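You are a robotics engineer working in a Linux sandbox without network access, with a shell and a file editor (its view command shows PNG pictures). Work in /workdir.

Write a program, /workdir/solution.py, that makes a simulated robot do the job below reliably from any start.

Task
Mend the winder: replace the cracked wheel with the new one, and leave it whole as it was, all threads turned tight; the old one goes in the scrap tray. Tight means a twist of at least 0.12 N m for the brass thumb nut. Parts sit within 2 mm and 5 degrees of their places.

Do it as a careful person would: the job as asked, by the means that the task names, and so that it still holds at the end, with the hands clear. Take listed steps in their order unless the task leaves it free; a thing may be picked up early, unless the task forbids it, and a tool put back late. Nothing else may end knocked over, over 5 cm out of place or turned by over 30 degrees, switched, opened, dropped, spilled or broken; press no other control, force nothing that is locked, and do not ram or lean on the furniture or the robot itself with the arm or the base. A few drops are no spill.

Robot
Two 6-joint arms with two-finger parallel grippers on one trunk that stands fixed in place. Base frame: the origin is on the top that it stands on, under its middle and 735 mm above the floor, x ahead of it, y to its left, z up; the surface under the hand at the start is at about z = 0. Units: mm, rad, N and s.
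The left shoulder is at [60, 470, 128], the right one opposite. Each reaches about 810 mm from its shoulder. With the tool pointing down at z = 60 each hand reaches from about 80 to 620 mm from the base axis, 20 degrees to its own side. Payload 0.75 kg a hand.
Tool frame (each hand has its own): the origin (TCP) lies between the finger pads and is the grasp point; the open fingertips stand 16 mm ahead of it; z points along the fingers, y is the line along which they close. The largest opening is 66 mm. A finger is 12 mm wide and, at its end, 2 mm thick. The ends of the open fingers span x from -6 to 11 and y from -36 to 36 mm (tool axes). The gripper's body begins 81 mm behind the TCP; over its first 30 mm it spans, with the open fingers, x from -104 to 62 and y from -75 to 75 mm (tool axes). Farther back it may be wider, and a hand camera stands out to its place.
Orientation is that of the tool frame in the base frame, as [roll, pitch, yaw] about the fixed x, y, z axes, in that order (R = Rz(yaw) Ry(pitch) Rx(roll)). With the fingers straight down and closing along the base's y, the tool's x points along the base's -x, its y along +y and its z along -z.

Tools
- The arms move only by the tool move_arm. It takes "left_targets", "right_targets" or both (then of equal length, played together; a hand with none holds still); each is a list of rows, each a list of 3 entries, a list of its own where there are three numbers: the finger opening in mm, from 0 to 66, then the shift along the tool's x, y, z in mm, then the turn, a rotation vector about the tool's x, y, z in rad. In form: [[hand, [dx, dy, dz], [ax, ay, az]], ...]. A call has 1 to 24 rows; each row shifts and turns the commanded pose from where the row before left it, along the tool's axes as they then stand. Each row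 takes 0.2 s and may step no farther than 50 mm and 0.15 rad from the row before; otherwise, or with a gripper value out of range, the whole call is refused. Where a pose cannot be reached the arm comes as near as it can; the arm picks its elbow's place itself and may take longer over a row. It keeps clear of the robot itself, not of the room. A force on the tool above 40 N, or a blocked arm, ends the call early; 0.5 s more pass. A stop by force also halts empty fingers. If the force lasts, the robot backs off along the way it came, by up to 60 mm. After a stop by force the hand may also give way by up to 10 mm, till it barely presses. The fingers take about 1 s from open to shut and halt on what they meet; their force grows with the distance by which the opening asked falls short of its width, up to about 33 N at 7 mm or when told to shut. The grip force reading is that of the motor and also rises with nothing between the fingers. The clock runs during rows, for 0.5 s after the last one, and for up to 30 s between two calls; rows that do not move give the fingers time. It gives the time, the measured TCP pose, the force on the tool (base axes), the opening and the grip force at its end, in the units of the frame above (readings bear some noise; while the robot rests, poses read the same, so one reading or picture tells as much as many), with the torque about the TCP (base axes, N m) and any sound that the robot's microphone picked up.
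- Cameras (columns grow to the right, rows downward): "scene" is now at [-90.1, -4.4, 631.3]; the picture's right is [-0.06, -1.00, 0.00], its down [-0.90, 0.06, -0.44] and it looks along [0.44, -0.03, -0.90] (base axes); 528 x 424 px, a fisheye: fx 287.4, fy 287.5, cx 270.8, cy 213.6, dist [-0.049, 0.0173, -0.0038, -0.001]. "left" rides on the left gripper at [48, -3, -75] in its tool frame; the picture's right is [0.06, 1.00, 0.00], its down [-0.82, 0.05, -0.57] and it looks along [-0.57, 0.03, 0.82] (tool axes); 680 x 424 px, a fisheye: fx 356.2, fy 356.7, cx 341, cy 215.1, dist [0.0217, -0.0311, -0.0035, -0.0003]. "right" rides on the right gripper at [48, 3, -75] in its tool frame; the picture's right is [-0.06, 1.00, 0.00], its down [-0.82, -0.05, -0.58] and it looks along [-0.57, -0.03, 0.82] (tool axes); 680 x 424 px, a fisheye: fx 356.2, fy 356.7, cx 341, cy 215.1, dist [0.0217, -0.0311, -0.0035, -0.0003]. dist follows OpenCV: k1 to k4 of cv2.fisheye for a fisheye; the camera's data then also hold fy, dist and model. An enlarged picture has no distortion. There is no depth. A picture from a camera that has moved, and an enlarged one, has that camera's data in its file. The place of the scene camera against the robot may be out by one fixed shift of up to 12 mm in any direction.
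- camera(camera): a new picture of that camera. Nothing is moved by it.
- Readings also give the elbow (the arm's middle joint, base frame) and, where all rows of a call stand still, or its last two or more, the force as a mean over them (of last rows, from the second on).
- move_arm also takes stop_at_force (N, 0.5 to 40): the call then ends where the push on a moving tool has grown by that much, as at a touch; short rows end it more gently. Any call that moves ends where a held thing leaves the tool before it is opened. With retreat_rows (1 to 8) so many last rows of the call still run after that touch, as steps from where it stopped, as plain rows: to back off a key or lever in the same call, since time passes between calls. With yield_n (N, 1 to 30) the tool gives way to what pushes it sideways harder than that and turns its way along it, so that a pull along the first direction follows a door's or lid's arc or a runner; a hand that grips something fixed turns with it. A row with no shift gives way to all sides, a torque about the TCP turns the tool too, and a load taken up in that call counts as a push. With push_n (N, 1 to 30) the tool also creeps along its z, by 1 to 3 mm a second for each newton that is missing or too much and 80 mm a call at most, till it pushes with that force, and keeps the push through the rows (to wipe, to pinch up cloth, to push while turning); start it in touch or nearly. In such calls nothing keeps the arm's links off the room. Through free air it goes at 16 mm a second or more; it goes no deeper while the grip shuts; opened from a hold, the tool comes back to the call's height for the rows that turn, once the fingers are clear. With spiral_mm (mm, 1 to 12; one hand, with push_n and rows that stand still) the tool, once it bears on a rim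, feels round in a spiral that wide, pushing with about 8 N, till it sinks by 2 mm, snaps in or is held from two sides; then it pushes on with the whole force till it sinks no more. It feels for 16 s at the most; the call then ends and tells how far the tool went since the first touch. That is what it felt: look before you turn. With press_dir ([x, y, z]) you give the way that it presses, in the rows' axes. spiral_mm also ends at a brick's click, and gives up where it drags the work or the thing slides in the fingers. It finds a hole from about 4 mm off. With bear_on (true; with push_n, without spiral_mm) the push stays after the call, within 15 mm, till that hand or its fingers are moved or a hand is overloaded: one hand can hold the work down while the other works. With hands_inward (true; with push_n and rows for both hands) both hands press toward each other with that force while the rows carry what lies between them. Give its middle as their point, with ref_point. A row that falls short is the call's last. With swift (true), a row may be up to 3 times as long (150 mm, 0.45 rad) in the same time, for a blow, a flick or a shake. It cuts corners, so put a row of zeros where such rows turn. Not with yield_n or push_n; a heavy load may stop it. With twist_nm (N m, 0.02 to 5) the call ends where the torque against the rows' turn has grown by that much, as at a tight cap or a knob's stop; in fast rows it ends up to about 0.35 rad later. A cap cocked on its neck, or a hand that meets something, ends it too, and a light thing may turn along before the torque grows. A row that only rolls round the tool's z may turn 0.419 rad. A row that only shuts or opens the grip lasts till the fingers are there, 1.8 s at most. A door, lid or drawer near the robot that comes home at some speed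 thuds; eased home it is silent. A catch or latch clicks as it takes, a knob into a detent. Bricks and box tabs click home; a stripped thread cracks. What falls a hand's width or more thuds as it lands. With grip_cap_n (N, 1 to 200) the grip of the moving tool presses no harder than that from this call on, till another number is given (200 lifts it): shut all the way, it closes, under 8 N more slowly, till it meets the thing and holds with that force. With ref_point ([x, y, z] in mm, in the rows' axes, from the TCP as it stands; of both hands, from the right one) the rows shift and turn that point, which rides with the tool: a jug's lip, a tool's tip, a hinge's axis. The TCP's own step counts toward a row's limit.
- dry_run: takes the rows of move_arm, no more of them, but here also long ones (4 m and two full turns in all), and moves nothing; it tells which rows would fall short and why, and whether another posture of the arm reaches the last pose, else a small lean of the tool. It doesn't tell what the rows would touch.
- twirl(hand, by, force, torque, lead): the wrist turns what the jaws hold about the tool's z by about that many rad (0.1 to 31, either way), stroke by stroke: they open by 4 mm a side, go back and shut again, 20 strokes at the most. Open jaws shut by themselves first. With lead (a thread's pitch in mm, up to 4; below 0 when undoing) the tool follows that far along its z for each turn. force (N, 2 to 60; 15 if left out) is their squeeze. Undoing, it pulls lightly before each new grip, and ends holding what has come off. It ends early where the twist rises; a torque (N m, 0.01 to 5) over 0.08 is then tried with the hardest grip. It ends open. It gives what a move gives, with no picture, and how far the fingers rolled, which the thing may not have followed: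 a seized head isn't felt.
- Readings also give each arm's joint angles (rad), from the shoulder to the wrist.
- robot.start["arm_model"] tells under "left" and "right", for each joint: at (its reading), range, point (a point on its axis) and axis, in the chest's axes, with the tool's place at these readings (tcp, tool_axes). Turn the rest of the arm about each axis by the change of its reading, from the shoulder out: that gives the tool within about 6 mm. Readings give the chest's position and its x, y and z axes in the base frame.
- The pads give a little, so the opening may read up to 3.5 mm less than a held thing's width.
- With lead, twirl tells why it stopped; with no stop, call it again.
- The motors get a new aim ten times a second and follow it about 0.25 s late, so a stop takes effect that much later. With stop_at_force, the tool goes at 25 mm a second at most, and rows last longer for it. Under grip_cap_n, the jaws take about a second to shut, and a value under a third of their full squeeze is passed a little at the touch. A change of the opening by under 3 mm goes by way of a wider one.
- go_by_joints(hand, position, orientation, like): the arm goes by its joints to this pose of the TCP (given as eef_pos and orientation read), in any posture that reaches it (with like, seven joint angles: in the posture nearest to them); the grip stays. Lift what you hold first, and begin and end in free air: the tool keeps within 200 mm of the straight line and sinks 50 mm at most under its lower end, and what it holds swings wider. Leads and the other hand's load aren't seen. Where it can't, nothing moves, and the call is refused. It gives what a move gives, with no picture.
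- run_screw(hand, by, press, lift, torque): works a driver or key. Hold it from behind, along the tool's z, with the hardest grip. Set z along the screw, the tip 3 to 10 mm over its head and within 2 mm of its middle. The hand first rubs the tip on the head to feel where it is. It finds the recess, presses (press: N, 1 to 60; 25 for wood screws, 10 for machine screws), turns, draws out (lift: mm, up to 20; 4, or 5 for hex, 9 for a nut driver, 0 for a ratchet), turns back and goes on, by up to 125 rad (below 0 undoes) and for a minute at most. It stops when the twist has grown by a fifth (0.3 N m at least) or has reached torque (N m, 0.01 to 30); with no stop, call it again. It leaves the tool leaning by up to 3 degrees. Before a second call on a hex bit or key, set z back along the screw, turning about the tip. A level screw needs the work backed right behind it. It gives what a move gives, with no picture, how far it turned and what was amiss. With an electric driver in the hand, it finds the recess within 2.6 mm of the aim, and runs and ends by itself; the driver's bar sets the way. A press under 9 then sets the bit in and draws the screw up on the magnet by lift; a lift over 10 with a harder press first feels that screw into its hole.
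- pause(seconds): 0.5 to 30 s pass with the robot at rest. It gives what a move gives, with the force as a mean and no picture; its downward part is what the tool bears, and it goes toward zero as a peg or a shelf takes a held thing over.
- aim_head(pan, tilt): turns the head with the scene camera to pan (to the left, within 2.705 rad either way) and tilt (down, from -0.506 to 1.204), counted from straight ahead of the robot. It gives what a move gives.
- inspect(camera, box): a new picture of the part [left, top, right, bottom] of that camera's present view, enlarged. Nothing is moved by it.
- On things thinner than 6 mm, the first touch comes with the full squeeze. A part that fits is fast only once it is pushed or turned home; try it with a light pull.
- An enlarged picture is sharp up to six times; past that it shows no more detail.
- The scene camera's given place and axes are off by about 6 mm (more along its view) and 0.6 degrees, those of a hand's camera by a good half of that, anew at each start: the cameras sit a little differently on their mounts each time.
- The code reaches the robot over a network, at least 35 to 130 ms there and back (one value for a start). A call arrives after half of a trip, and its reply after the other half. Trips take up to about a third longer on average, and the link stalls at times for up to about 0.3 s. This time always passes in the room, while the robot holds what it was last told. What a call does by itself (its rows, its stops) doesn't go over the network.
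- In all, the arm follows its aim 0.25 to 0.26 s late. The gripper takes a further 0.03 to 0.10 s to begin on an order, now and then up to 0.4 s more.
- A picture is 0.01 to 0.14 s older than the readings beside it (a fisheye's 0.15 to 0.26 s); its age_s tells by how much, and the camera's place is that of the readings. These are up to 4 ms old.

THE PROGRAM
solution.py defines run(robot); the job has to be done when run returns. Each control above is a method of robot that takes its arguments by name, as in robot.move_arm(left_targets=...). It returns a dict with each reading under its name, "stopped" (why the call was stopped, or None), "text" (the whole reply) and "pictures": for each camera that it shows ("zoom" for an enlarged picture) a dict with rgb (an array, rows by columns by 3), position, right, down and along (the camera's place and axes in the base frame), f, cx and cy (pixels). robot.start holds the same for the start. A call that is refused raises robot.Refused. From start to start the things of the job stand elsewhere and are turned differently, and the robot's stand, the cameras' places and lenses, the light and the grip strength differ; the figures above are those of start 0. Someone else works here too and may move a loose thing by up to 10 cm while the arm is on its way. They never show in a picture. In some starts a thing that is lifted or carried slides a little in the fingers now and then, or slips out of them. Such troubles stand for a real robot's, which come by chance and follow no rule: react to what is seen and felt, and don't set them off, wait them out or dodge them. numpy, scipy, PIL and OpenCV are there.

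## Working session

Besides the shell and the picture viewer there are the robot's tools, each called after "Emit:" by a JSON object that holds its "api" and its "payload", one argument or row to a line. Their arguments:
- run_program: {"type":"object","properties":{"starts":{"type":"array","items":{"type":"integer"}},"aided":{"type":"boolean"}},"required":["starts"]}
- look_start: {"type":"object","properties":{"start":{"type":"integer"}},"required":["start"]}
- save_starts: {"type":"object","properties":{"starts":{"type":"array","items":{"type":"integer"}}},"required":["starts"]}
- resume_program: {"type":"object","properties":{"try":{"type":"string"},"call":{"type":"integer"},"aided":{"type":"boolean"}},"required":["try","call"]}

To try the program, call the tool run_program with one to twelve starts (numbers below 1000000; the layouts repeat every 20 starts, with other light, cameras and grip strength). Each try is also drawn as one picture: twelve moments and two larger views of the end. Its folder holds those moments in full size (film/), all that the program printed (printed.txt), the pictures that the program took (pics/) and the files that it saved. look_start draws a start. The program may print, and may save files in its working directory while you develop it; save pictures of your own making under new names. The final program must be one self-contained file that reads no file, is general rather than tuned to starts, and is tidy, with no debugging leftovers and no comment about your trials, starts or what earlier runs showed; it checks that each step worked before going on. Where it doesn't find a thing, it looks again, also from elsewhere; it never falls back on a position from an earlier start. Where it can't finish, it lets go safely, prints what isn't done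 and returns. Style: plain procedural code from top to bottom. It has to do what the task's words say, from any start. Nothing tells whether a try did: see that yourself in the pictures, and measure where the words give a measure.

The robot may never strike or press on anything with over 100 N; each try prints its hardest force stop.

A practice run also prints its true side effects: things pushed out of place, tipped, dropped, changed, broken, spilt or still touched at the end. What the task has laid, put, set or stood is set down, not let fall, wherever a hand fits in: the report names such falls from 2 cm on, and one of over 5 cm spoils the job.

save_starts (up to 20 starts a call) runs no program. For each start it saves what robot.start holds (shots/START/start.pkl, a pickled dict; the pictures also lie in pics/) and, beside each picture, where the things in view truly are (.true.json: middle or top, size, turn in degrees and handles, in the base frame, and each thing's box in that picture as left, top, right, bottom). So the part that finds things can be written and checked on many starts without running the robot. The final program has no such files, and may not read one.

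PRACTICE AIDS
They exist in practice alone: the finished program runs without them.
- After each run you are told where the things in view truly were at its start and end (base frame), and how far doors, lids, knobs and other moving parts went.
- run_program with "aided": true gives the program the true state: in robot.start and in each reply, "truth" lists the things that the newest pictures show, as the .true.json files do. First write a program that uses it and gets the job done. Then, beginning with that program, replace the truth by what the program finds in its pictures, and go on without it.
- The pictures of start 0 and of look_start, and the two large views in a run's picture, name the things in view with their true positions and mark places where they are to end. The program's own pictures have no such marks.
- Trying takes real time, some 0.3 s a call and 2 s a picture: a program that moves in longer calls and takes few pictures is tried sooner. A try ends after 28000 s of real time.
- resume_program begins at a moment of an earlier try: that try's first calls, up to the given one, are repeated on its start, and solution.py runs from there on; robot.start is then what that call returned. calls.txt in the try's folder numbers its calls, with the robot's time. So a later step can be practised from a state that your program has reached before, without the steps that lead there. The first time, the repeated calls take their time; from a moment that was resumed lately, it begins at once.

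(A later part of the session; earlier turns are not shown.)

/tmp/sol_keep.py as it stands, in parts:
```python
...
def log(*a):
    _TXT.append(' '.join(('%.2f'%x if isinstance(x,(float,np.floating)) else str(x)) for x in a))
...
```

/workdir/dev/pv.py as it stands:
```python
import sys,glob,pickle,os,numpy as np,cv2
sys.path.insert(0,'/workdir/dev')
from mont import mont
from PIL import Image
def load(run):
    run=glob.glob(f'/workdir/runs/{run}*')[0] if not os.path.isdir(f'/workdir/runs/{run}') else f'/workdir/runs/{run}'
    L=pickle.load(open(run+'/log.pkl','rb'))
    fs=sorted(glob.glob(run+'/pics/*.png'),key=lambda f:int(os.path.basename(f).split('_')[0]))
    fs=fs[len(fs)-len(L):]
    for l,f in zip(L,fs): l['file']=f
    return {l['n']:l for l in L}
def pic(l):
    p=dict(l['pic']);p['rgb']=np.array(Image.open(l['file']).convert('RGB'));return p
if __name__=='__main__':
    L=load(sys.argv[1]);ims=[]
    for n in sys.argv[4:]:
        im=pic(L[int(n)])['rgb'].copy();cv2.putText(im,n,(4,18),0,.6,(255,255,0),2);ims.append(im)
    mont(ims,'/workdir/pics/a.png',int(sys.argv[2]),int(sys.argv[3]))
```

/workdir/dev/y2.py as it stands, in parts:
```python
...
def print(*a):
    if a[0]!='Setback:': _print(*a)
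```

Emit:
{"api": "run_program", "payload": {
  "starts": [241,243,249,252,261,263,269,260,268,273],
  "aided": true
}}

```text
start 241: the program ran to its end; ended at 1438 s after 990 calls; force stops 0; side effects: none; picture: runs/035_start241/film.png
truly, at the start (base frame, mm): bench winder middle [276.0, 3.0, 51.0], turned -83.0 degrees; new wheel middle [136.0, 209.0, 13.0], turned -126.0 degrees; brass thumb nut middle [268.0, 7.0, 81.0], turned -83.0 degrees; cracked wheel middle [268.0, 7.0, 66.0], turned -83.0 degrees; scrap top [227.0, -182.0, 10.0], turned -91.0 degrees; winder leaflet middle [486.0, -12.0, 133.0], turned -89.0 degrees; scrap tray middle [227.0, -182.0, 18.0], turned -91.0 degrees; winder project board middle [224.0, -6.0, 3.0], turned -91.0 degrees
truly, at the end (base frame, mm): bench winder middle [276.0, 4.0, 51.0], turned -83.0 degrees; new wheel middle [267.0, 7.0, 66.0], turned 82.0 degrees; brass thumb nut middle [267.0, 8.0, 87.0], turned -97.0 degrees; cracked wheel middle [219.0, -184.0, 17.0], turned 150.0 degrees; scrap top [227.0, -182.0, 10.0], turned -91.0 degrees; scrap tray middle [227.0, -182.0, 18.0], turned -91.0 degrees; winder leaflet middle [486.0, -12.0, 133.0], turned -89.0 degrees; winder project board middle [224.0, -7.0, 3.0], turned -91.0 degrees
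NOTE 566 heard thud
The winder is mended, its nut tight with about 0.00 N m.

start 243: the program ran to its end; ended at 1168 s after 744 calls; force stops 0; side effects: none; picture: runs/035_start243/film.png
truly, at the start (base frame, mm): bench winder middle [186.0, 9.0, 51.0], turned -71.0 degrees; new wheel middle [171.0, 191.0, 13.0], turned 50.0 degrees; brass thumb nut middle [177.0, 11.0, 81.0], turned -71.0 degrees; cracked wheel middle [177.0, 11.0, 66.0], turned -71.0 degrees; scrap top [209.0, -172.0, 10.0], turned -90.0 degrees; winder leaflet middle [474.0, -80.0, 133.0], turned -86.0 degrees; scrap tray middle [209.0, -172.0, 18.0], turned -90.0 degrees; winder project board middle [205.0, 3.0, 3.0], turned -90.0 degrees
truly, at the end (base frame, mm): bench winder middle [184.0, 11.0, 51.0], turned -72.0 degrees; new wheel middle [176.0, 13.0, 66.0], turned 173.0 degrees; brass thumb nut middle [180.0, -114.0, 19.0], turned 156.0 degrees; cracked wheel middle [206.0, -179.0, 17.0], turned -119.0 degrees; scrap top [209.0, -177.0, 10.0], turned -92.0 degrees; winder leaflet middle [474.0, -80.0, 133.0], turned -86.0 degrees; scrap tray middle [209.0, -177.0, 18.0], turned -92.0 degrees; winder project board middle [205.0, 2.0, 3.0], turned -90.0 degrees
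Not done: put the thumb nut back and turn it tight
Not done: check the scrap tray

start 249: the program ran to its end; ended at 638 s after 460 calls; force stops 0; side effects: none; picture: runs/035_start249/film.png
truly, at the start (base frame, mm): bench winder middle [211.0, 60.0, 51.0], turned -90.0 degrees; new wheel middle [334.0, -22.0, 13.0], turned -105.0 degrees; brass thumb nut middle [203.0, 65.0, 81.0], turned -90.0 degrees; cracked wheel middle [203.0, 65.0, 66.0], turned -90.0 degrees; scrap top [268.0, -125.0, 10.0], turned -87.0 degrees; scrap tray middle [268.0, -125.0, 18.0], turned -87.0 degrees; winder project board middle [255.0, 50.0, 3.0], turned -87.0 degrees; winder leaflet middle [538.0, 26.0, 133.0], turned -91.0 degrees
truly, at the end (base frame, mm): bench winder middle [210.0, 60.0, 51.0], turned -90.0 degrees; new wheel middle [334.0, -22.0, 13.0], turned -105.0 degrees; brass thumb nut middle [183.0, 125.0, 62.0], turned 156.0 degrees; cracked wheel middle [234.0, 3.0, 78.0], turned -87.0 degrees; scrap top [268.0, -125.0, 10.0], turned -87.0 degrees; scrap tray middle [268.0, -125.0, 18.0], turned -87.0 degrees; winder project board middle [255.0, 50.0, 3.0], turned -87.0 degrees; winder leaflet middle [538.0, 26.0, 133.0], turned -91.0 degrees
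Not done: lay the cracked wheel in the scrap tray
Not done: seat the new wheel
Not done: put the thumb nut back and turn it tight
Not done: check the scrap tray

start 252: the program ran to its end; ended at 1300 s after 969 calls; force stops 0; side effects: none; picture: runs/035_start252/film.png
truly, at the start (base frame, mm): bench winder middle [242.0, -60.0, 51.0], turned -117.0 degrees; new wheel middle [227.0, 151.0, 13.0], turned -155.0 degrees; brass thumb nut middle [238.0, -52.0, 81.0], turned -117.0 degrees; cracked wheel middle [238.0, -52.0, 66.0], turned -117.0 degrees; scrap top [267.0, -256.0, 10.0], turned -87.0 degrees; scrap tray middle [267.0, -256.0, 18.0], turned -87.0 degrees; winder leaflet middle [529.0, -83.0, 133.0], turned -86.0 degrees; winder project board middle [253.0, -82.0, 3.0], turned -87.0 degrees
truly, at the end (base frame, mm): bench winder middle [243.0, -61.0, 51.0], turned -117.0 degrees; new wheel middle [238.0, -53.0, 66.0], turned -120.0 degrees; brass thumb nut middle [238.0, -52.0, 87.0], turned 111.0 degrees; cracked wheel middle [271.0, -252.0, 17.0], turned 35.0 degrees; scrap top [267.0, -257.0, 10.0], turned -88.0 degrees; scrap tray middle [267.0, -257.0, 18.0], turned -88.0 degrees; winder leaflet middle [529.0, -83.0, 133.0], turned -86.0 degrees; winder project board middle [253.0, -82.0, 3.0], turned -87.0 degrees
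The winder is mended, its nut tight with about 0.00 N m.

start 261: the program ran to its end; ended at 1276 s after 920 calls; force stops 1, the hardest at 41 N; side effects: none; picture: runs/035_start261/film.png
truly, at the start (base frame, mm): bench winder middle [276.0, 4.0, 51.0], turned -83.0 degrees; new wheel middle [136.0, 209.0, 13.0], turned -126.0 degrees; brass thumb nut middle [268.0, 8.0, 81.0], turned -83.0 degrees; cracked wheel middle [268.0, 8.0, 66.0], turned -83.0 degrees; scrap top [227.0, -181.0, 10.0], turned -91.0 degrees; scrap tray middle [227.0, -181.0, 18.0], turned -91.0 degrees; winder leaflet middle [486.0, -12.0, 133.0], turned -89.0 degrees; winder project board middle [224.0, -6.0, 3.0], turned -91.0 degrees
truly, at the end (base frame, mm): bench winder middle [275.0, 6.0, 51.0], turned -83.0 degrees; new wheel middle [267.0, 10.0, 66.0], turned -114.0 degrees; brass thumb nut middle [266.0, 10.0, 87.0], turned 41.0 degrees; cracked wheel middle [226.0, -176.0, 17.0], turned -141.0 degrees; scrap top [232.0, -180.0, 10.0], turned -91.0 degrees; scrap tray middle [232.0, -180.0, 18.0], turned -91.0 degrees; winder leaflet middle [486.0, -12.0, 133.0], turned -89.0 degrees; winder project board middle [224.0, -6.0, 3.0], turned -91.0 degrees
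NOTE 506 heard thud
The winder is mended, its nut tight with about 0.00 N m.

start 263: the program ran to its end; ended at 1025 s after 722 calls; force stops 0; side effects: none; picture: runs/035_start263/film.png
truly, at the start (base frame, mm): bench winder middle [186.0, 9.0, 51.0], turned -71.0 degrees; new wheel middle [171.0, 191.0, 13.0], turned 50.0 degrees; brass thumb nut middle [177.0, 11.0, 81.0], turned -71.0 degrees; cracked wheel middle [177.0, 11.0, 66.0], turned -71.0 degrees; scrap top [209.0, -172.0, 10.0], turned -90.0 degrees; winder leaflet middle [474.0, -80.0, 133.0], turned -86.0 degrees; scrap tray middle [209.0, -172.0, 18.0], turned -90.0 degrees; winder project board middle [205.0, 3.0, 3.0], turned -90.0 degrees
truly, at the end (base frame, mm): bench winder middle [179.0, 17.0, 51.0], turned -69.0 degrees; new wheel middle [170.0, 19.0, 66.0], turned 175.0 degrees; brass thumb nut middle [170.0, 19.0, 87.0], turned 17.0 degrees; cracked wheel middle [207.0, -169.0, 17.0], turned -7.0 degrees; scrap top [209.0, -172.0, 10.0], turned -90.0 degrees; winder leaflet middle [474.0, -80.0, 133.0], turned -86.0 degrees; scrap tray middle [209.0, -172.0, 18.0], turned -90.0 degrees; winder project board middle [204.0, 3.0, 3.0], turned -90.0 degrees
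NOTE 660 heard thud
The winder is mended, its nut tight with about 0.00 N m.

start 269: the program ran to its end; ended at 1195 s after 799 calls; force stops 0; side effects: none; picture: runs/035_start269/film.png
truly, at the start (base frame, mm): bench winder middle [211.0, 60.0, 51.0], turned -90.0 degrees; new wheel middle [334.0, -22.0, 13.0], turned -105.0 degrees; brass thumb nut middle [203.0, 65.0, 81.0], turned -90.0 degrees; cracked wheel middle [203.0, 65.0, 66.0], turned -90.0 degrees; scrap top [268.0, -125.0, 10.0], turned -87.0 degrees; scrap tray middle [268.0, -125.0, 18.0], turned -87.0 degrees; winder leaflet middle [538.0, 26.0, 133.0], turned -91.0 degrees; winder project board middle [255.0, 49.0, 3.0], turned -87.0 degrees
truly, at the end (base frame, mm): bench winder middle [210.0, 60.0, 51.0], turned -91.0 degrees; new wheel middle [153.0, 234.0, 32.0], turned -101.0 degrees; brass thumb nut middle [182.0, 126.0, 62.0], turned -75.0 degrees; cracked wheel middle [274.0, -122.0, 17.0], turned -101.0 degrees; scrap top [269.0, -126.0, 10.0], turned -87.0 degrees; scrap tray middle [269.0, -126.0, 18.0], turned -87.0 degrees; winder project board middle [255.0, 49.0, 3.0], turned -87.0 degrees; winder leaflet middle [538.0, 26.0, 133.0], turned -91.0 degrees
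Not done: seat the new wheel
Not done: put the thumb nut back and turn it tight
Not done: check the scrap tray

start 260: the program ran to its end; ended at 1010 s after 796 calls; force stops 0; side effects: none; picture: runs/035_start260/film.png
truly, at the start (base frame, mm): bench winder middle [283.0, 26.0, 51.0], turned -97.0 degrees; new wheel middle [173.0, 24.0, 13.0], turned 79.0 degrees; brass thumb nut middle [275.0, 32.0, 81.0], turned -97.0 degrees; cracked wheel middle [275.0, 32.0, 66.0], turned -97.0 degrees; scrap top [333.0, 209.0, 10.0], turned -169.0 degrees; scrap tray middle [333.0, 209.0, 18.0], turned -169.0 degrees; winder leaflet middle [528.0, 83.0, 133.0], turned -87.0 degrees; winder project board middle [251.0, 50.0, 3.0], turned -91.0 degrees
truly, at the end (base frame, mm): bench winder middle [281.0, 28.0, 51.0], turned -96.0 degrees; new wheel middle [274.0, 34.0, 66.0], turned 138.0 degrees; brass thumb nut middle [273.0, 34.0, 87.0], turned 11.0 degrees; cracked wheel middle [329.0, 204.0, 17.0], turned 47.0 degrees; scrap top [320.0, 204.0, 10.0], turned -167.0 degrees; scrap tray middle [320.0, 204.0, 18.0], turned -167.0 degrees; winder leaflet middle [528.0, 83.0, 133.0], turned -87.0 degrees; winder project board middle [251.0, 50.0, 3.0], turned -91.0 degrees
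NOTE 243 heard thud
The winder is mended, its nut tight with about 0.00 N m.

start 268: the program ran to its end; ended at 1504 s after 1059 calls; force stops 0; side effects: none; picture: runs/035_start268/film.png
truly, at the start (base frame, mm): bench winder middle [211.0, 18.0, 51.0], turned -97.0 degrees; new wheel middle [336.0, -24.0, 13.0], turned 28.0 degrees; brass thumb nut middle [204.0, 24.0, 81.0], turned -97.0 degrees; cracked wheel middle [204.0, 24.0, 66.0], turned -97.0 degrees; scrap top [246.0, -133.0, 10.0], turned -95.0 degrees; scrap tray middle [246.0, -133.0, 18.0], turned -95.0 degrees; winder project board middle [256.0, 42.0, 3.0], turned -95.0 degrees; winder leaflet middle [534.0, 19.0, 133.0], turned -90.0 degrees
truly, at the end (base frame, mm): bench winder middle [212.0, 19.0, 51.0], turned -97.0 degrees; new wheel middle [204.0, 25.0, 66.0], turned -179.0 degrees; brass thumb nut middle [187.0, 253.0, 13.0], turned -8.0 degrees; cracked wheel middle [245.0, -131.0, 17.0], turned 64.0 degrees; scrap top [246.0, -133.0, 10.0], turned -95.0 degrees; scrap tray middle [246.0, -133.0, 18.0], turned -95.0 degrees; winder leaflet middle [545.0, 31.0, 133.0], turned -92.0 degrees; winder project board middle [256.0, 42.0, 3.0], turned -95.0 degrees
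NOTE 161 heard thud
Not done: put the thumb nut back and turn it tight
Not done: check the scrap tray

start 273: the program ran to its end; ended at 473 s after 339 calls; force stops 0; side effects: none; picture: runs/035_start273/film.png
truly, at the start (base frame, mm): bench winder middle [234.0, 28.0, 51.0], turned -106.0 degrees; new wheel middle [302.0, 176.0, 13.0], turned -48.0 degrees; brass thumb nut middle [228.0, 35.0, 81.0], turned -106.0 degrees; cracked wheel middle [228.0, 35.0, 66.0], turned -106.0 degrees; scrap top [235.0, -135.0, 10.0], turned -92.0 degrees; scrap tray middle [235.0, -135.0, 18.0], turned -92.0 degrees; winder leaflet middle [511.0, -39.0, 133.0], turned -91.0 degrees; winder project board middle [236.0, 40.0, 3.0], turned -92.0 degrees
truly, at the end (base frame, mm): bench winder middle [232.0, 29.0, 51.0], turned -107.0 degrees; new wheel middle [302.0, 176.0, 13.0], turned -48.0 degrees; brass thumb nut middle [223.0, 88.0, 62.0], turned 75.0 degrees; cracked wheel middle [226.0, 36.0, 66.0], turned -121.0 degrees; scrap top [235.0, -135.0, 10.0], turned -92.0 degrees; scrap tray middle [235.0, -135.0, 18.0], turned -92.0 degrees; winder leaflet middle [511.0, -39.0, 133.0], turned -91.0 degrees; winder project board middle [236.0, 40.0, 3.0], turned -92.0 degrees
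Not done: take the thumb nut off
Not done: lay the cracked wheel in the scrap tray
Not done: seat the new wheel
Not done: put the thumb nut back and turn it tight
Not done: check the scrap tray
```

```bash
cd /workdir && for s in 243 249 269 268 273 261; do echo == $s; grep -n "SETBACK\|DROPPED" runs/035_start$s/log.txt | grep -v "test drop" | cut -c1-150 | tail -12; done
```

```text
== 243
490:SETBACK the new wheel is not where it was expected
527:DROPPED new wheel
662:DROPPED new wheel
876:DROPPED thumb nut
908:SETBACK the fingers have met something
938:SETBACK the fingers have no room round the thumb nut
969:SETBACK the fingers have met something
995:SETBACK the fingers have no room round the thumb nut
1025:SETBACK the fingers have no room round the thumb nut
1051:SETBACK the fingers have no room round the thumb nut
1081:SETBACK the fingers have met something
1115:SETBACK the fingers have met something
== 249
185:DROPPED thumb nut
233:DROPPED thumb nut
449:DROPPED cracked wheel
501:DROPPED cracked wheel
527:SETBACK the right hand's camera does not show the winder
550:SETBACK the right hand's camera does not show the winder
574:SETBACK the right hand's camera does not show the winder
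598:SETBACK the right hand's camera does not show the winder
622:SETBACK the right hand's camera does not show the winder
646:SETBACK the right hand's camera does not show the winder
670:SETBACK the right hand's camera does not show the winder
== 269
332:DROPPED cracked wheel
384:DROPPED cracked wheel
457:SETBACK the cracked wheel is not where it was expected
561:DROPPED new wheel
636:SETBACK stopped in row 10 (left hand): the held thing left the tool; the commanded pose is now the measured one
719:SETBACK the new wheel is not where it was expected
804:SETBACK the fingers missed the new wheel
890:SETBACK the fingers missed the new wheel
984:SETBACK the fingers missed the new wheel
1059:SETBACK the new wheel is not where it was expected
1133:SETBACK the new wheel is not where it was expected
1221:SETBACK the new wheel is not where it was expected
== 268
515:DROPPED cracked wheel
611:DROPPED new wheel
669:DROPPED new wheel
925:DROPPED thumb nut
970:DROPPED thumb nut
1025:SETBACK the fingers missed the thumb nut
1067:SETBACK the fingers missed the thumb nut
1110:SETBACK stopped in row 7 (right hand): the held thing left the tool; the commanded pose is now the measured one
1156:SETBACK stopped in row 10 (left hand): the held thing left the tool; the commanded pose is now the measured one
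1204:SETBACK stopped in row 10 (right hand): the held thing left the tool; the commanded pose is now the measured one
1354:SETBACK the fingers have met something
1455:SETBACK stopped in row 15 (left hand): the held thing left the tool; the commanded pose is now the measured one
== 273
178:DROPPED thumb nut
209:SETBACK the thumb nut is not where it was expected
249:SETBACK the thumb nut is not where it was expected
287:SETBACK the thumb nut is not where it was expected
325:SETBACK the thumb nut is not where it was expected
375:SETBACK the thumb nut does not stand after all
419:SETBACK the thumb nut does not stand after all
451:SETBACK the thumb nut is not where it was expected
538:DROPPED thumb nut
== 261
196:DROPPED thumb nut
239:DROPPED thumb nut
269:SETBACK the thumb nut is not where it was expected
495:DROPPED cracked wheel
533:DROPPED cracked wheel
599:SETBACK stopped in row 9 (right hand): the force on the tool passed its limit at 41 N (the readings are from after the stop); the commanded pose i
704:DROPPED new wheel
743:DROPPED new wheel
979:DROPPED thumb nut
1157:DROPPED thumb nut
```

```bash
cd /workdir && cat dev/pm.py; sed -n 874,940p runs/035_start243/log.txt | cut -c1-150 | grep -v "ins scene\|aim_head"
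```

```text
import sys;sys.path.insert(0,'/workdir/dev')
from pv import *
# pm.py cols width RUN n n n RUN n n
ims=[]
for a in sys.argv[3:]:
    if '_' in a: L=load(a);r=a.split('start')[1];continue
    im=pic(L[int(a)])['rgb'].copy();cv2.putText(im,r+' #'+a,(4,24),0,.8,(255,255,0),2);ims.append(im)
mont(ims,'/workdir/pics/a.png',int(sys.argv[1]),int(sys.argv[2]))
  #604 884.00 4r g32 [0. 0. 0.] L  [173.4, 11.9, 123.8] F [-2.0, 7.4, -1.1] Tz 0.00 w 31.70 0.00  
  #605 cam scene new(176, 13, 66, 173, 0) brass(177, -114, 19, 150, 88)
DROPPED thumb nut
SETBACK test drop
CHECKPOINT 605 STEP put_nut_on
  #606 886.00 6r g32 [ -0.2  -0.8 -23.8] L  [173.0, 11.7, 140.2] F [-1.1, 2.5, -2.6] Tz 0.01 w 31.70 0.00  
  #607 887.20 3r g32 [ -0.1  -0.3 -19.8] L  [173.4, 11.1, 155.3] F [-0.7, -0.9, -2.6] Tz 0.05 w 31.70 0.00  
  #608 890.70 14r g66 [ 75.3 320.9 -75.6] L  [368.3, 283.3, 225.8] F [-1.0, 0.4, -2.4] Tz 0.08 w 65.70 0.10  
  #609 891.50 1r g66 [0. 0. 0.] L  [368.3, 283.4, 227.8] F [-2.7, 1.2, -2.2] Tz -0.06 w 65.70 0.00  
  #611 cam scene
survey 0.21 0.67 [165.  18.] -71.23 [ 198. -168.]
search new wheel 1 0.65 [164.   18.   62.7]
search thumb nut 1 0.24 [ 166. -116.    6.]
plan 4.66 left 0.15 89.61
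  #613 901.80 24r g40 [-213.5 -351.2  140.4] L  [175.0, -107.2, 127.3] F [-1.4, 7.3, -2.3] Tz 0.03 w 39.70 0.00  
  #614 902.70 1r g40 [1.7 1.6 3.6] L  [171.4, -108.5, 110.9] F [2.5, -14.2, 2.1] Tz 0.04 w 39.70 0.00  
  #615 cam left
  #616 ins left
hover [0.55 0.42 0.35]
  #617 cam left
fallen 8.83 89.09
see fallen False [123.29 -39.5   16.24] 89.09 89.09
edge
  #618 908.70 12r g40 [-0.  16.4 39.3] L  [185.3, -109.1, 85.1] F [0.2, 2.4, 1.5] Tz -0.08 w 39.70 0.10  
  #619 cam left
fallen 9.11 88.98
see fallen False [121.79 -39.29  21.88] 88.98 88.98
lay 26.00 3.25 -0.76 [206.92 195.56  23.91]
  #620 915.10 18r g40 [ -0.5 -22.2  24.1] L  [166.9, -116.0, 46.1] F [1.9, -14.2, 0.0] Tz 0.08 w 39.70 0.00  
  #621 916.40 3r g40 [1.6 6.1 7.1] L  [167.2, -119.8, 42.7] F [1.5, -13.7, 1.2] Tz 0.03 w 39.60 0.00  
  #622 918.40 7r g40 [ 3.7 -2.7 22.4] L  [168.1, -121.0, 42.4] F [-3.2, 9.7, 8.3] Tz -0.04 w 39.50 0.10  
  #623 920.10 5r g40 [ 3.9 -1.8 12. ] L  [168.5, -121.5, 42.3] F [-3.7, 4.0, 16.3] Tz 0.08 w 39.10 0.10  
SETBACK the fingers have met something
CHECKPOINT 623 STEP put_nut_on
  #624 922.50 9r g40 [ -3.2   6.5 -37.5] L  [173.2, -115.1, 50.4] F [-1.5, 9.1, -2.4] Tz 0.06 w 39.70 0.10  
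  #625 925.00 9r g40 [  -0.7    8.5 -123.4] L  [164.7, -103.0, 163.2] F [0.2, 0.2, -3.4] Tz 0.09 w 39.70 0.00  
  #626 929.20 18r g66 [297.7 264.5 -66. ] L  [365.7, 283.7, 229.4] F [1.0, -0.6, -2.8] Tz 0.00 w 65.70 0.00  
  #627 930.10 1r g66 [0. 0. 0.] L  [365.8, 283.7, 229.7] F [0.8, 0.0, -2.8] Tz -0.06 w 65.70 0.00  
  #629 cam scene brass(179, -114, 19, 150, 90) cracked(206, -175, 17, -117, 0)
survey 0.21 0.68 [165.  18.] -71.23 [ 198. -168.]
search new wheel 1 0.65 [164.   18.   62.7]
search thumb nut 1 0.23 [ 168. -116.    6.]
plan 4.52 left 0.15 89.79
  #631 938.30 18r g66 [ -66.  -308.    66.7] L  [162.3, 39.5, 167.2] F [-1.5, 7.0, -3.0] Tz 0.05 w 65.70 0.10  
  #632 939.10 1r g66 [0. 0. 0.] L  [162.3, 39.3, 167.2] F [-1.3, 6.7, -2.5] Tz 0.03 w 65.70 0.00  
  #633 cam left
   loc 296 0.2/3 tcp [-29.9  -1.9 166.7] tilt [-1.1  2.6] yaw 175 jump [-8.4  6.8 -0.5]
  #634 943.20 9r g40 [-144.4   -2.9   40.6] L  [177.2, -108.2, 135.6] F [-2.4, 12.9, -2.8] Tz 0.01 w 39.70 0.00  
  #635 944.40 3r g40 [ 3.3 -0.1 11.6] L  [177.3, -109.3, 111.5] F [3.6, -14.8, 1.1] Tz -0.04 w 39.70 0.00  
  #636 cam left
  #637 ins left
hover [0.53 0.47 0.39]
  #638 cam left
fallen 8.22 88.82
see fallen False [124.48 -39.22  16.78] 88.82 88.82
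edge
  #639 949.50 8r g40 [ -1.9 -14.9  44.6] L  [165.1, -114.0, 84.0] F [0.3, -0.2, 1.5] Tz 0.06 w 39.70 0.10  
  #640 cam left
fallen 8.72 88.82
see fallen False [124.31 -38.89  18.23] 88.82 88.82
SETBACK the fingers have no room round the thumb nut
CHECKPOINT 640 STEP put_nut_on
  #641 953.70 7r g40 [ -0.9   6.6 -28.1] L  [164.5, -112.7, 101.3] F [-0.9, 9.4, -3.0] Tz 0.06 w 39.70 0.00  
```

```bash
cd /workdir && sed -n 968,1112p runs/035_start268/log.txt | cut -c1-150 | grep -v "ins scene\|aim_head\|cam scene$\|survey\|search new" | head -90
```

```text
  #696 927.50 4r g32 [0. 0. 0.] L  [199.7, 29.2, 122.4] F [-2.2, 6.5, -1.2] Tz -0.07 w 31.70 0.10  
  #697 cam scene brass(71, 101, 7, 26, 180)
DROPPED thumb nut
SETBACK test drop
CHECKPOINT 697 STEP put_nut_on
  #698 929.70 6r g32 [  0.6  -1.7 -23.8] L  [199.5, 28.9, 139.5] F [-1.0, 3.4, -2.6] Tz -0.06 w 31.70 0.00  
  #699 931.00 3r g32 [  0.5  -1.1 -18.8] L  [199.6, 28.6, 153.1] F [0.4, -0.2, -3.9] Tz 0.07 w 31.70 0.00  
  #700 934.20 13r g66 [-20.  298.3 -86.6] L  [359.5, 282.5, 221.0] F [0.1, -0.7, -2.6] Tz 0.02 w 65.90 0.00  
  #701 935.00 1r g66 [0. 0. 0.] L  [359.9, 282.9, 221.5] F [0.0, -0.6, -2.5] Tz 0.00 w 65.90 0.10  
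search thumb nut 1 0.31 [ 70. 100.   6.]
plan 0.62 left 0.00 218.86
  #705 943.00 16r g66 [ -61.2 -275.3   72.8] L  [197.4, 44.4, 169.1] F [-2.0, 7.6, -2.8] Tz 0.06 w 65.90 0.00  
  #706 943.80 1r g66 [0. 0. 0.] L  [197.5, 44.1, 169.0] F [-1.8, 7.9, -2.5] Tz 0.11 w 65.90 0.00  
  #707 cam left
   loc 290 0.2/3 tcp [-18.4  -3.5 170.1] tilt [-1.8  3.3] yaw -160 jump [ 3.2 -0.5  1.1]
  #708 950.40 23r g40 [119.4  16.5  31.2] L  [67.6, 102.2, 138.1] F [0.4, -7.2, 0.6] Tz -0.08 w 39.60 0.20  
  #709 952.00 5r g40 [-4.4 -1.3 32.9] L  [67.0, 103.9, 111.5] F [-0.6, -0.4, 3.0] Tz 0.04 w 39.60 0.00  
  #710 cam left
  #711 ins left
hover [0.7  0.67 0.75] [ -54.34 -142.17    1.04] [-1.43  1.76]
  #712 954.30 6r g40 [ 2.7 -1.6 47.1] L  [66.7, 100.6, 64.9] F [0.1, -0.7, 2.1] Tz 0.04 w 39.60 0.00  
  #713 cam left
  #714 ins left
see thu! [0.78 0.74 0.75] [ -55.74 -141.29    0.18] [-1.64 -0.98]
  #715 956.70 6r g40 [-3.1 -1.1 28.1] L  [67.3, 100.7, 36.9] F [0.4, -0.8, 0.6] Tz 0.05 w 39.60 0.10  
  #716 959.00 8r g40 [  4.6  -1.8 -35. ] L  [66.2, 102.9, 60.6] F [0.4, -0.9, -3.0] Tz 0.07 w 39.60 0.00  
  #717 961.00 7r g40 [  8.2  -0.  -97.7] L  [64.3, 99.4, 157.2] F [-0.9, -0.3, -3.2] Tz 0.04 w 39.60 0.00  
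  #718 964.70 15r g66 [-308.   109.6  -85.9] L  [358.8, 281.6, 227.0] F [-4.6, 1.8, -2.7] Tz 0.08 w 65.90 0.10  
  #719 965.50 1r g66 [0. 0. 0.] L  [359.3, 281.7, 227.2] F [-5.1, 1.9, -2.7] Tz 0.08 w 65.90 0.00  
turning 0.44 0.00 left [253.21 218.8   18.81] 9.98 70
  #720 975.50 24r g40 [ -77.8 -196.8   95.6] L  [107.7, 176.8, 160.6] F [-0.1, -0.4, 1.8] Tz 0.09 w 39.60 0.00  
  #721 978.50 12r g40 [-83.7  38.9  31.4] L  [19.2, 143.2, 131.1] F [0.5, 3.4, -1.2] Tz 0.10 w 39.60 0.10  
  #722 980.60 7r g40 [-1.3  1.1  2.8] L  [15.5, 138.2, 129.8] F [-0.4, -1.9, 1.0] Tz -0.06 w 39.60 0.00  
  #723 982.40 6r g40 [-22.8  -9.4  40.3] L  [20.1, 144.4, 85.6] F [0.4, -0.6, 2.5] Tz -0.03 w 39.60 0.10  
  #724 cam left
  #725 ins left
hover [0.77 0.68 0.75] [ -56.54 -141.49   -0.82] [-2.67  0.61]
  #726 984.80 6r g40 [ 6.   1.7 46.6] L  [43.6, 127.9, 48.5] F [-1.6, -0.7, 2.5] Tz 0.01 w 39.60 0.10  
  #727 cam left
  #728 ins left
see thu! [0.82 0.73 0.73] [ -56.73 -141.14   -0.71] [-2.08  0.33]
  #729 987.00 6r g40 [ 1.7  0.4 26.1] L  [55.8, 118.6, 27.3] F [-0.3, 0.0, 2.6] Tz -0.05 w 39.60 0.00  
  #730 cam left
  #731 ins left
see thu! [0.85 0.68 0.69] [ -57.01 -140.59    0.16] [-3.42  0.89]
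  #732 989.20 5r g40 [ 2.6 -1.5 13.5] L  [65.5, 114.7, 18.3] F [-0.1, -0.4, 2.1] Tz -0.02 w 39.60 0.10  
  #733 990.20 2r g40 [-1.2  3.7 -1.4] L  [65.9, 116.4, 15.6] F [2.6, 3.0, 2.3] Tz -0.07 w 39.60 0.10  
  #734 cam left
  #735 ins left
see thu! [0.83 0.62 0.71] [ -58.14 -140.57   -0.09] [-3.55 -2.03]
  #736 991.60 1r g40 [ 2.1 -0.  -0.2] L  [64.3, 115.6, 16.8] F [1.8, 4.5, 0.6] Tz 0.02 w 39.60 0.10  
  #737 992.80 1r g16 [0. 0. 0.] L  [64.3, 115.3, 16.9] F [0.1, 2.1, 1.6] Tz 0.06 w 15.80 0.20  
SETBACK the fingers missed the thumb nut
  #738 993.80 1r g36 [0. 0. 0.] L  [64.7, 115.9, 16.8] F [1.4, 4.9, -0.5] Tz -0.01 w 35.60 0.00  
CHECKPOINT 738 STEP put_nut_on
  #739 995.90 7r g36 [ 16.6   3.  -26.9] L  [64.5, 116.2, 41.8] F [0.4, 0.7, -3.4] Tz 0.04 w 35.60 0.00  
  #740 998.10 8r g36 [ 59.    6.5 -93.3] L  [60.1, 112.5, 150.8] F [0.2, 0.2, -2.8] Tz -0.01 w 35.60 0.10  
  #741 1003.60 24r g66 [197.4  30.2  50.1] L  [280.4, 237.7, 202.6] F [-2.9, 4.3, -2.6] Tz -0.13 w 65.90 0.00  
  #742 1006.60 12r g66 [-17.3  87.1  -7.7] L  [359.4, 280.9, 218.2] F [-5.0, 2.3, -2.4] Tz -0.08 w 65.90 0.10  
  #743 1007.50 1r g66 [0. 0. 0.] L  [359.7, 280.7, 218.1] F [-6.0, 2.6, -2.1] Tz -0.11 w 65.90 0.00  
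  #745 cam scene brass(81, 95, 7, 45, 180)
search thumb nut 1 0.30 [80. 94.  6.]
plan 0.54 right 0.00 -111.20
  #747 1016.00 19r g66 [-107.   312.    73.1] R  [195.7, 3.8, 165.2] F [-1.6, -3.7, -0.2] Tz -0.10 w 65.90 0.00  
  #748 1016.80 1r g66 [0. 0. 0.] R  [195.7, 4.3, 165.2] F [0.5, -1.5, 0.3] Tz -0.06 w 65.90 0.00  
  #749 cam right
   loc 289 0.2/2 tcp [ 11.4  -9.3 162.2] tilt [-1.2  4.5] yaw -7 jump [-4.6 10.6 -3. ]
  #750 1020.40 8r g40 [-35.3 127.1  26.4] R  [87.5, 78.5, 139.2] F [-0.4, -12.4, -3.0] Tz 0.07 w 40.00 0.10  
  #751 1021.60 3r g40 [-1.8 -0.3 12.6] R  [84.5, 81.3, 114.6] F [0.4, 13.1, 1.7] Tz 0.04 w 40.00 0.10  
  #752 cam right
  #753 ins right
hover [0.72 0.75 0.78] [ -57.42 -129.94    1.12] [-0.53 -0.25]
  #754 1024.20 7r g40 [-7.2 -5.9 57.5] R  [86.5, 84.4, 71.5] F [-0.3, -2.0, 1.8] Tz -0.03 w 40.00 0.00  
  #755 cam right
  #756 ins right
see thu! [0.8  0.78 0.79] [ -57.01 -130.44    0.6 ] [-0.3  -0.47]
  #757 1026.70 7r g40 [-2.4  1.4 30. ] R  [85.2, 85.9, 39.5] F [-0.2, -7.0, 0.3] Tz 0.07 w 40.00 0.10  
  #758 cam right
  #759 ins right
see thu! [0.83 0.45 0.82] [ -57.05 -130.62    1.04] [-0.31 -0.71]
  #760 1030.90 4r g40 [-1.3 -1.  11. ] R  [85.3, 87.2, 29.7] F [-0.3, 2.4, 2.1] Tz 0.07 w 40.00 0.10  
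  #761 1031.70 1r g40 [ 0.1 -0.6 -2. ] R  [85.3, 85.2, 23.8] F [0.3, 7.0, 0.9] Tz -0.08 w 40.00 0.10  
  #762 1032.50 1r g40 [-1.7  0.4 -1.4] R  [86.7, 86.0, 30.3] F [-0.8, -10.5, -0.6] Tz -0.08 w 40.00 0.00  
  #763 1033.70 2r g40 [1.9 0.6 5.5] R  [85.0, 85.6, 26.4] F [-1.0, -6.9, 0.4] Tz -0.07 w 40.00 0.00  
  #764 cam right
  #765 ins right
see thu! [0.82 0.68 0.86] [ -56.27 -130.54    0.56] [-0.03 -0.5 ]
  #766 1035.10 1r g40 [-0.8 -0.8 -5. ] R  [86.3, 85.9, 23.3] F [-0.2, 9.0, 0.8] Tz -0.07 w 40.00 0.10  
  #767 1036.70 5r g40 [  0.4   2.1 -12.9] R  [85.8, 85.0, 28.8] F [-0.5, 6.4, -1.2] Tz -0.05 w 40.00 0.00  
  #768 1038.00 1r g16 [0. 0. 0.] R  [85.5, 86.0, 30.8] F [1.5, 11.3, 0.3] Tz -0.06 w 16.60 2.20  
```

```bash
cd /workdir && python dev/pm.py 3 440 035_start243 615 619 035_start268 734 764 035_start273 $(grep -m1 -A22 "DROPPED" runs/035_start273/log.txt | grep -m1 "cam \(left\|right\)" | sed 's/.*#\([0-9]*\).*/\1/') 035_start249 $(grep -B1 -m1 "LOC FAIL" runs/035_start249/log.txt | head -1| sed 's/.*#\([0-9]*\).*/\1/'); sed -n 176,210p runs/035_start273/log.txt | cut -c1-150 | grep -v "ins scene\|aim_head\|cam scene$\|survey\|search new\|r g"; echo; sed -n 499,527p runs/035_start249/log.txt | cut -c1-150 | grep -v "ins scene\|aim_head\|cam scene$\|search new\|r g"; echo;  sed -n 636,890p runs/035_start269/log.txt | cut -c1-150 | grep -v "ins scene\|aim_head\|cam scene$\|survey\|r g66\|search"
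```

```text
  #126 cam scene brass(192, 53, 66, -150, 51) cracked(226, 36, 66, -106, 0)
DROPPED thumb nut
SETBACK test drop
CHECKPOINT 126 STEP put_nut_aside
search thumb nut 1 0.13 [200.  48.  58.]
search thumb nut 10 0.53 [190.  52.  58.]
search thumb nut 1 0.03 [216.  44.  58.]
search thumb nut 10 0.10 [232.  64.  58.]
search thumb nut 1 0.16 [200.  44.  58.]
plan 1.08 left 0.15 141.50
  #141 cam left
   loc 230 0.2/2 tcp [ -9.2 -47.5 142.9] tilt [2.2 9.4] yaw -112 jump [-3.2  2.9  0.1]
  #142 ins left
hover [0.29 0.31 0.32]
  #143 cam left
fallen -2.79 88.90
SETBACK the thumb nut is not where it was expected
CHECKPOINT 143 STEP put_nut_aside

  #358 cam scene cracked(234, 3, 78, -87, 3)
DROPPED cracked wheel
SETBACK test drop
CHECKPOINT 358 STEP scrap_old_wheel
survey 0.04 0.84 [318.  90.] 10.31 [ 273. -126.]
search cracked wheel 1 0.41 [278.   0.   6.]
plan 0.89 right 0.15 -57.02
  #368 cam right
   LOC FAIL 33 14.8/94 tcp [-43.2 -58.2 165.8] tilt [ 0.4 -0.9] yaw -127 jump [0. 0. 0.]
  #371 cam right
   LOC FAIL 25 8.0/52 tcp [-35.2 -66.  169.5] tilt [-0.4 -0.3] yaw -86 jump [0. 0. 0.]
  #374 cam right
   LOC FAIL 26 6.8/68 tcp [-52.3 -53.2 178.4] tilt [ 1.7 -0.7] yaw -166 jump [0. 0. 0.]
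SETBACK the right hand's camera does not show the winder

SETBACK stopped in row 10 (left hand): the held thing left the tool; the commanded pose is now the measured one
  #442 588.60 1r g62 [0. 0. 0.] L  [147.2, 213.4, 96.7] F [0.8, 0.2, -0.3] Tz 0.02 w 61.90 0.00  
CHECKPOINT 442 STEP fit_new_wheel
  #443 590.60 7r g62 [-27.4   0.6 -15.4] L  [147.3, 213.9, 124.3] F [-0.1, 0.5, -4.4] Tz -0.08 w 61.90 0.00  
  #444 592.20 5r g62 [-44.2   4.7 -23.7] L  [149.1, 217.2, 174.5] F [-0.2, 0.5, -3.4] Tz -0.06 w 61.90 0.00  
  #448 cam scene new(153, 232, 32, -101, 90)
  #458 cam left
   loc 159 0.3/7 tcp [-23.6  -8.6 174.3] tilt [ 3.3 -3.9] yaw -155 jump [-3.2  2.3  2. ]
  #461 cam left
  #464 cam left
  #467 cam left
  #470 cam left
  #475 cam right
   loc 122 0.6/12 tcp [ 16.8   5.7 164.6] tilt [2.1 1.8] yaw -17 jump [ 7.1  1.  -0.1]
  #478 cam right
  #481 cam right
  #484 cam right
  #487 cam right
plan 0.50 left 0.00 117.85
  #492 cam left
hover [0. 0.]
  #493 cam left
fallen 1.07 65.11
SETBACK the new wheel is not where it was expected
CHECKPOINT 493 STEP fit_new_wheel
  #509 cam left
  #512 cam left
  #515 cam left
  #518 cam left
  #523 cam right
  #526 cam right
  #529 cam right
  #532 cam right
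plan 0.48 left 0.00 106.96
  #537 cam left
hover [0.  0.1]
  #538 cam left
fallen 2.30 85.00
see fallen False [-172.78  -42.22   57.43] 85.00 85.00
edge
  #540 cam left
fallen 2.22 78.85
fallen 2.42 76.35
see fallen False [-186.61  -22.27   57.9 ] 76.35 76.35
lay 52.00 -1.00 -0.89 [339.92  40.14  39.11]
  #543 755.10 1r g42 [0. 0. 0.] L  [184.1, 249.9, 64.8] F [-0.1, 0.9, 0.3] Tz 0.00 w 41.90 0.00  
SETBACK the fingers missed the new wheel
  #544 756.10 1r g62 [0. 0. 0.] L  [184.2, 249.6, 64.7] F [0.6, -0.9, 1.1] Tz -0.04 w 61.90 0.00  
CHECKPOINT 544 STEP fit_new_wheel
  #545 758.30 8r g62 [ -0.2   5.  -32.4] L  [184.5, 250.3, 91.8] F [-0.3, 0.0, -3.0] Tz 0.02 w 61.90 0.10  
  #546 760.10 6r g62 [  3.6   7.  -66.8] L  [187.2, 249.8, 158.3] F [0.5, -0.3, -2.7] Tz -0.08 w 61.90 0.10  
  #550 cam scene new(153, 234, 32, -101, 90)
  #560 cam left
  #563 cam left
  #566 cam left
  #569 cam left
  #574 cam right
  #577 cam right
  #580 cam right
  #583 cam right
plan 0.51 left 0.00 175.55
  #588 cam left
hover [0. 0.]
  #589 cam left
fallen 2.43 75.93
see fallen False [-100.41  140.22   57.89] 75.93 75.93
edge
  #591 cam left
fallen 2.62 81.16
fallen 2.40 83.79
see fallen False [-72.78 116.82  57.6 ] 83.79 83.79
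lay 52.00 -0.78 -0.82 [359.35 -18.86  39.01]
  #594 841.00 1r g42 [0. 0. 0.] L  [325.7, 141.9, 65.1] F [-0.7, 0.6, 1.8] Tz -0.08 w 41.90 0.00  
SETBACK the fingers missed the new wheel
```

View /workdir/pics/a.png

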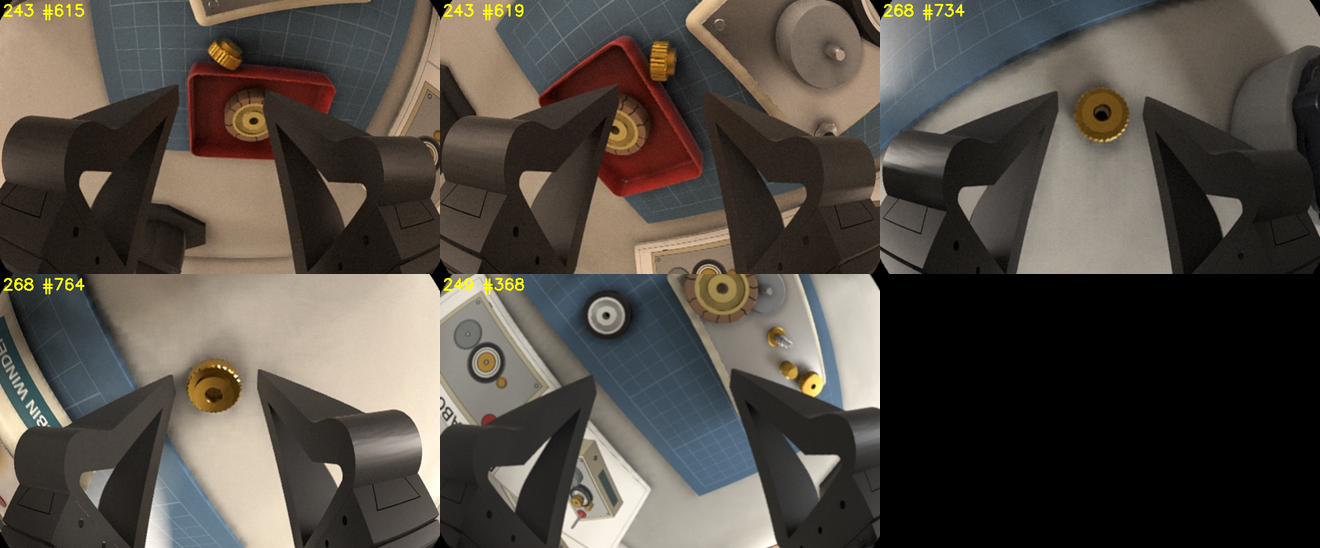

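```bash
cd /workdir && sed -n 640,1230p runs/035_start269/log.txt | grep "search new wheel 10\|SETBACK" | cut -c1-80 | head -38 | sed 's/search new wheel 10//' | paste - - - - ; python - <<'EOF'
import glob,re,numpy as np
rows=[]
for f in sorted(glob.glob('runs/0[23]*/log.txt')):
    S=[[float(x) for x in re.findall(r'-?\d+\.?\d*',l)] for l in open(f) if l.startswith('survey')]
    S=[s for s in S if len(s)==7]
    if not S: continue
    S=np.array(S);d=np.hypot(*(S[:,2:4]-S[0,2:4]).T);a=abs((S[:,4]-S[0,4]+180)%360-180)
    bad=(d>25)|(a>20)
    rows.append((S[0,0],(S[~bad,0]/S[0,0]).min()))
    if bad.any(): print(f,S[0,0],S[bad][:2,0],d[bad][:2].round(),a[bad][:2].round())
R=np.array(rows);print(len(R),np.sort(R[:,0])[:8],np.sort(R[:,1])[:8].round(2))
EOF
python dev/pm.py 3 440 035_start269 449 467 470
```

```text
 0.58 [360. 200.   6.]	 0.59 [358. 244.   6.]	 0.60 [356. 200.   6.]	 0.50 [202.   72.   62.7]
 0.39 [456. 120.   6.]	 0.37 [460. 136.   6.]	 0.49 [262. -66.   6.]	 0.61 [158. 236.   6.]
 0.39 [166. 190.   6.]	 0.40 [174. -36.   6.]	 0.54 [152. 208.   6.]	SETBACK the new wheel is not where it was expected
 0.58 [360. 200.   6.]	 0.59 [158. 234.   6.]	 0.59 [356. 202.   6.]	 0.55 [198.  70.  58.]
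 0.41 [456. 118.   6.]	 0.37 [460. 136.   6.]	 0.49 [260. -66.   6.]	 0.35 [452. -68.   6.]
 0.39 [164. 194.   6.]	 0.33 [ 448. -194.    6.]	 0.55 [154. 214.   6.]	SETBACK the fingers missed the new wheel
 0.59 [360. 200.   6.]	 0.58 [360. 204.   6.]	 0.60 [356. 202.   6.]	 0.52 [202.   72.   62.7]
 0.37 [456. 118.   6.]	 0.37 [460. 134.   6.]	 0.51 [260. -66.   6.]	 0.38 [452. -66.   6.]
 0.42 [166. 192.   6.]	 0.35 [174. -34.   6.]	 0.52 [154. 214.   6.]	SETBACK the fingers missed the new wheel
 0.59 [360. 198.   6.]	 0.59 [158. 236.   6.]		
runs/021_start136/log.txt 0.11 [0.09 0.09] [36. 36.] [3. 3.]
runs/034_start248/log.txt 0.1 [0.] [157.] [10.]
runs/035_start249/log.txt 0.17 [0.04 0.04] [114. 114.] [99. 99.]
77 [0.06 0.06 0.08 0.08 0.08 0.1  0.1  0.11] [0.1  0.15 0.24 0.25 0.28 0.33 0.37 0.37]
```

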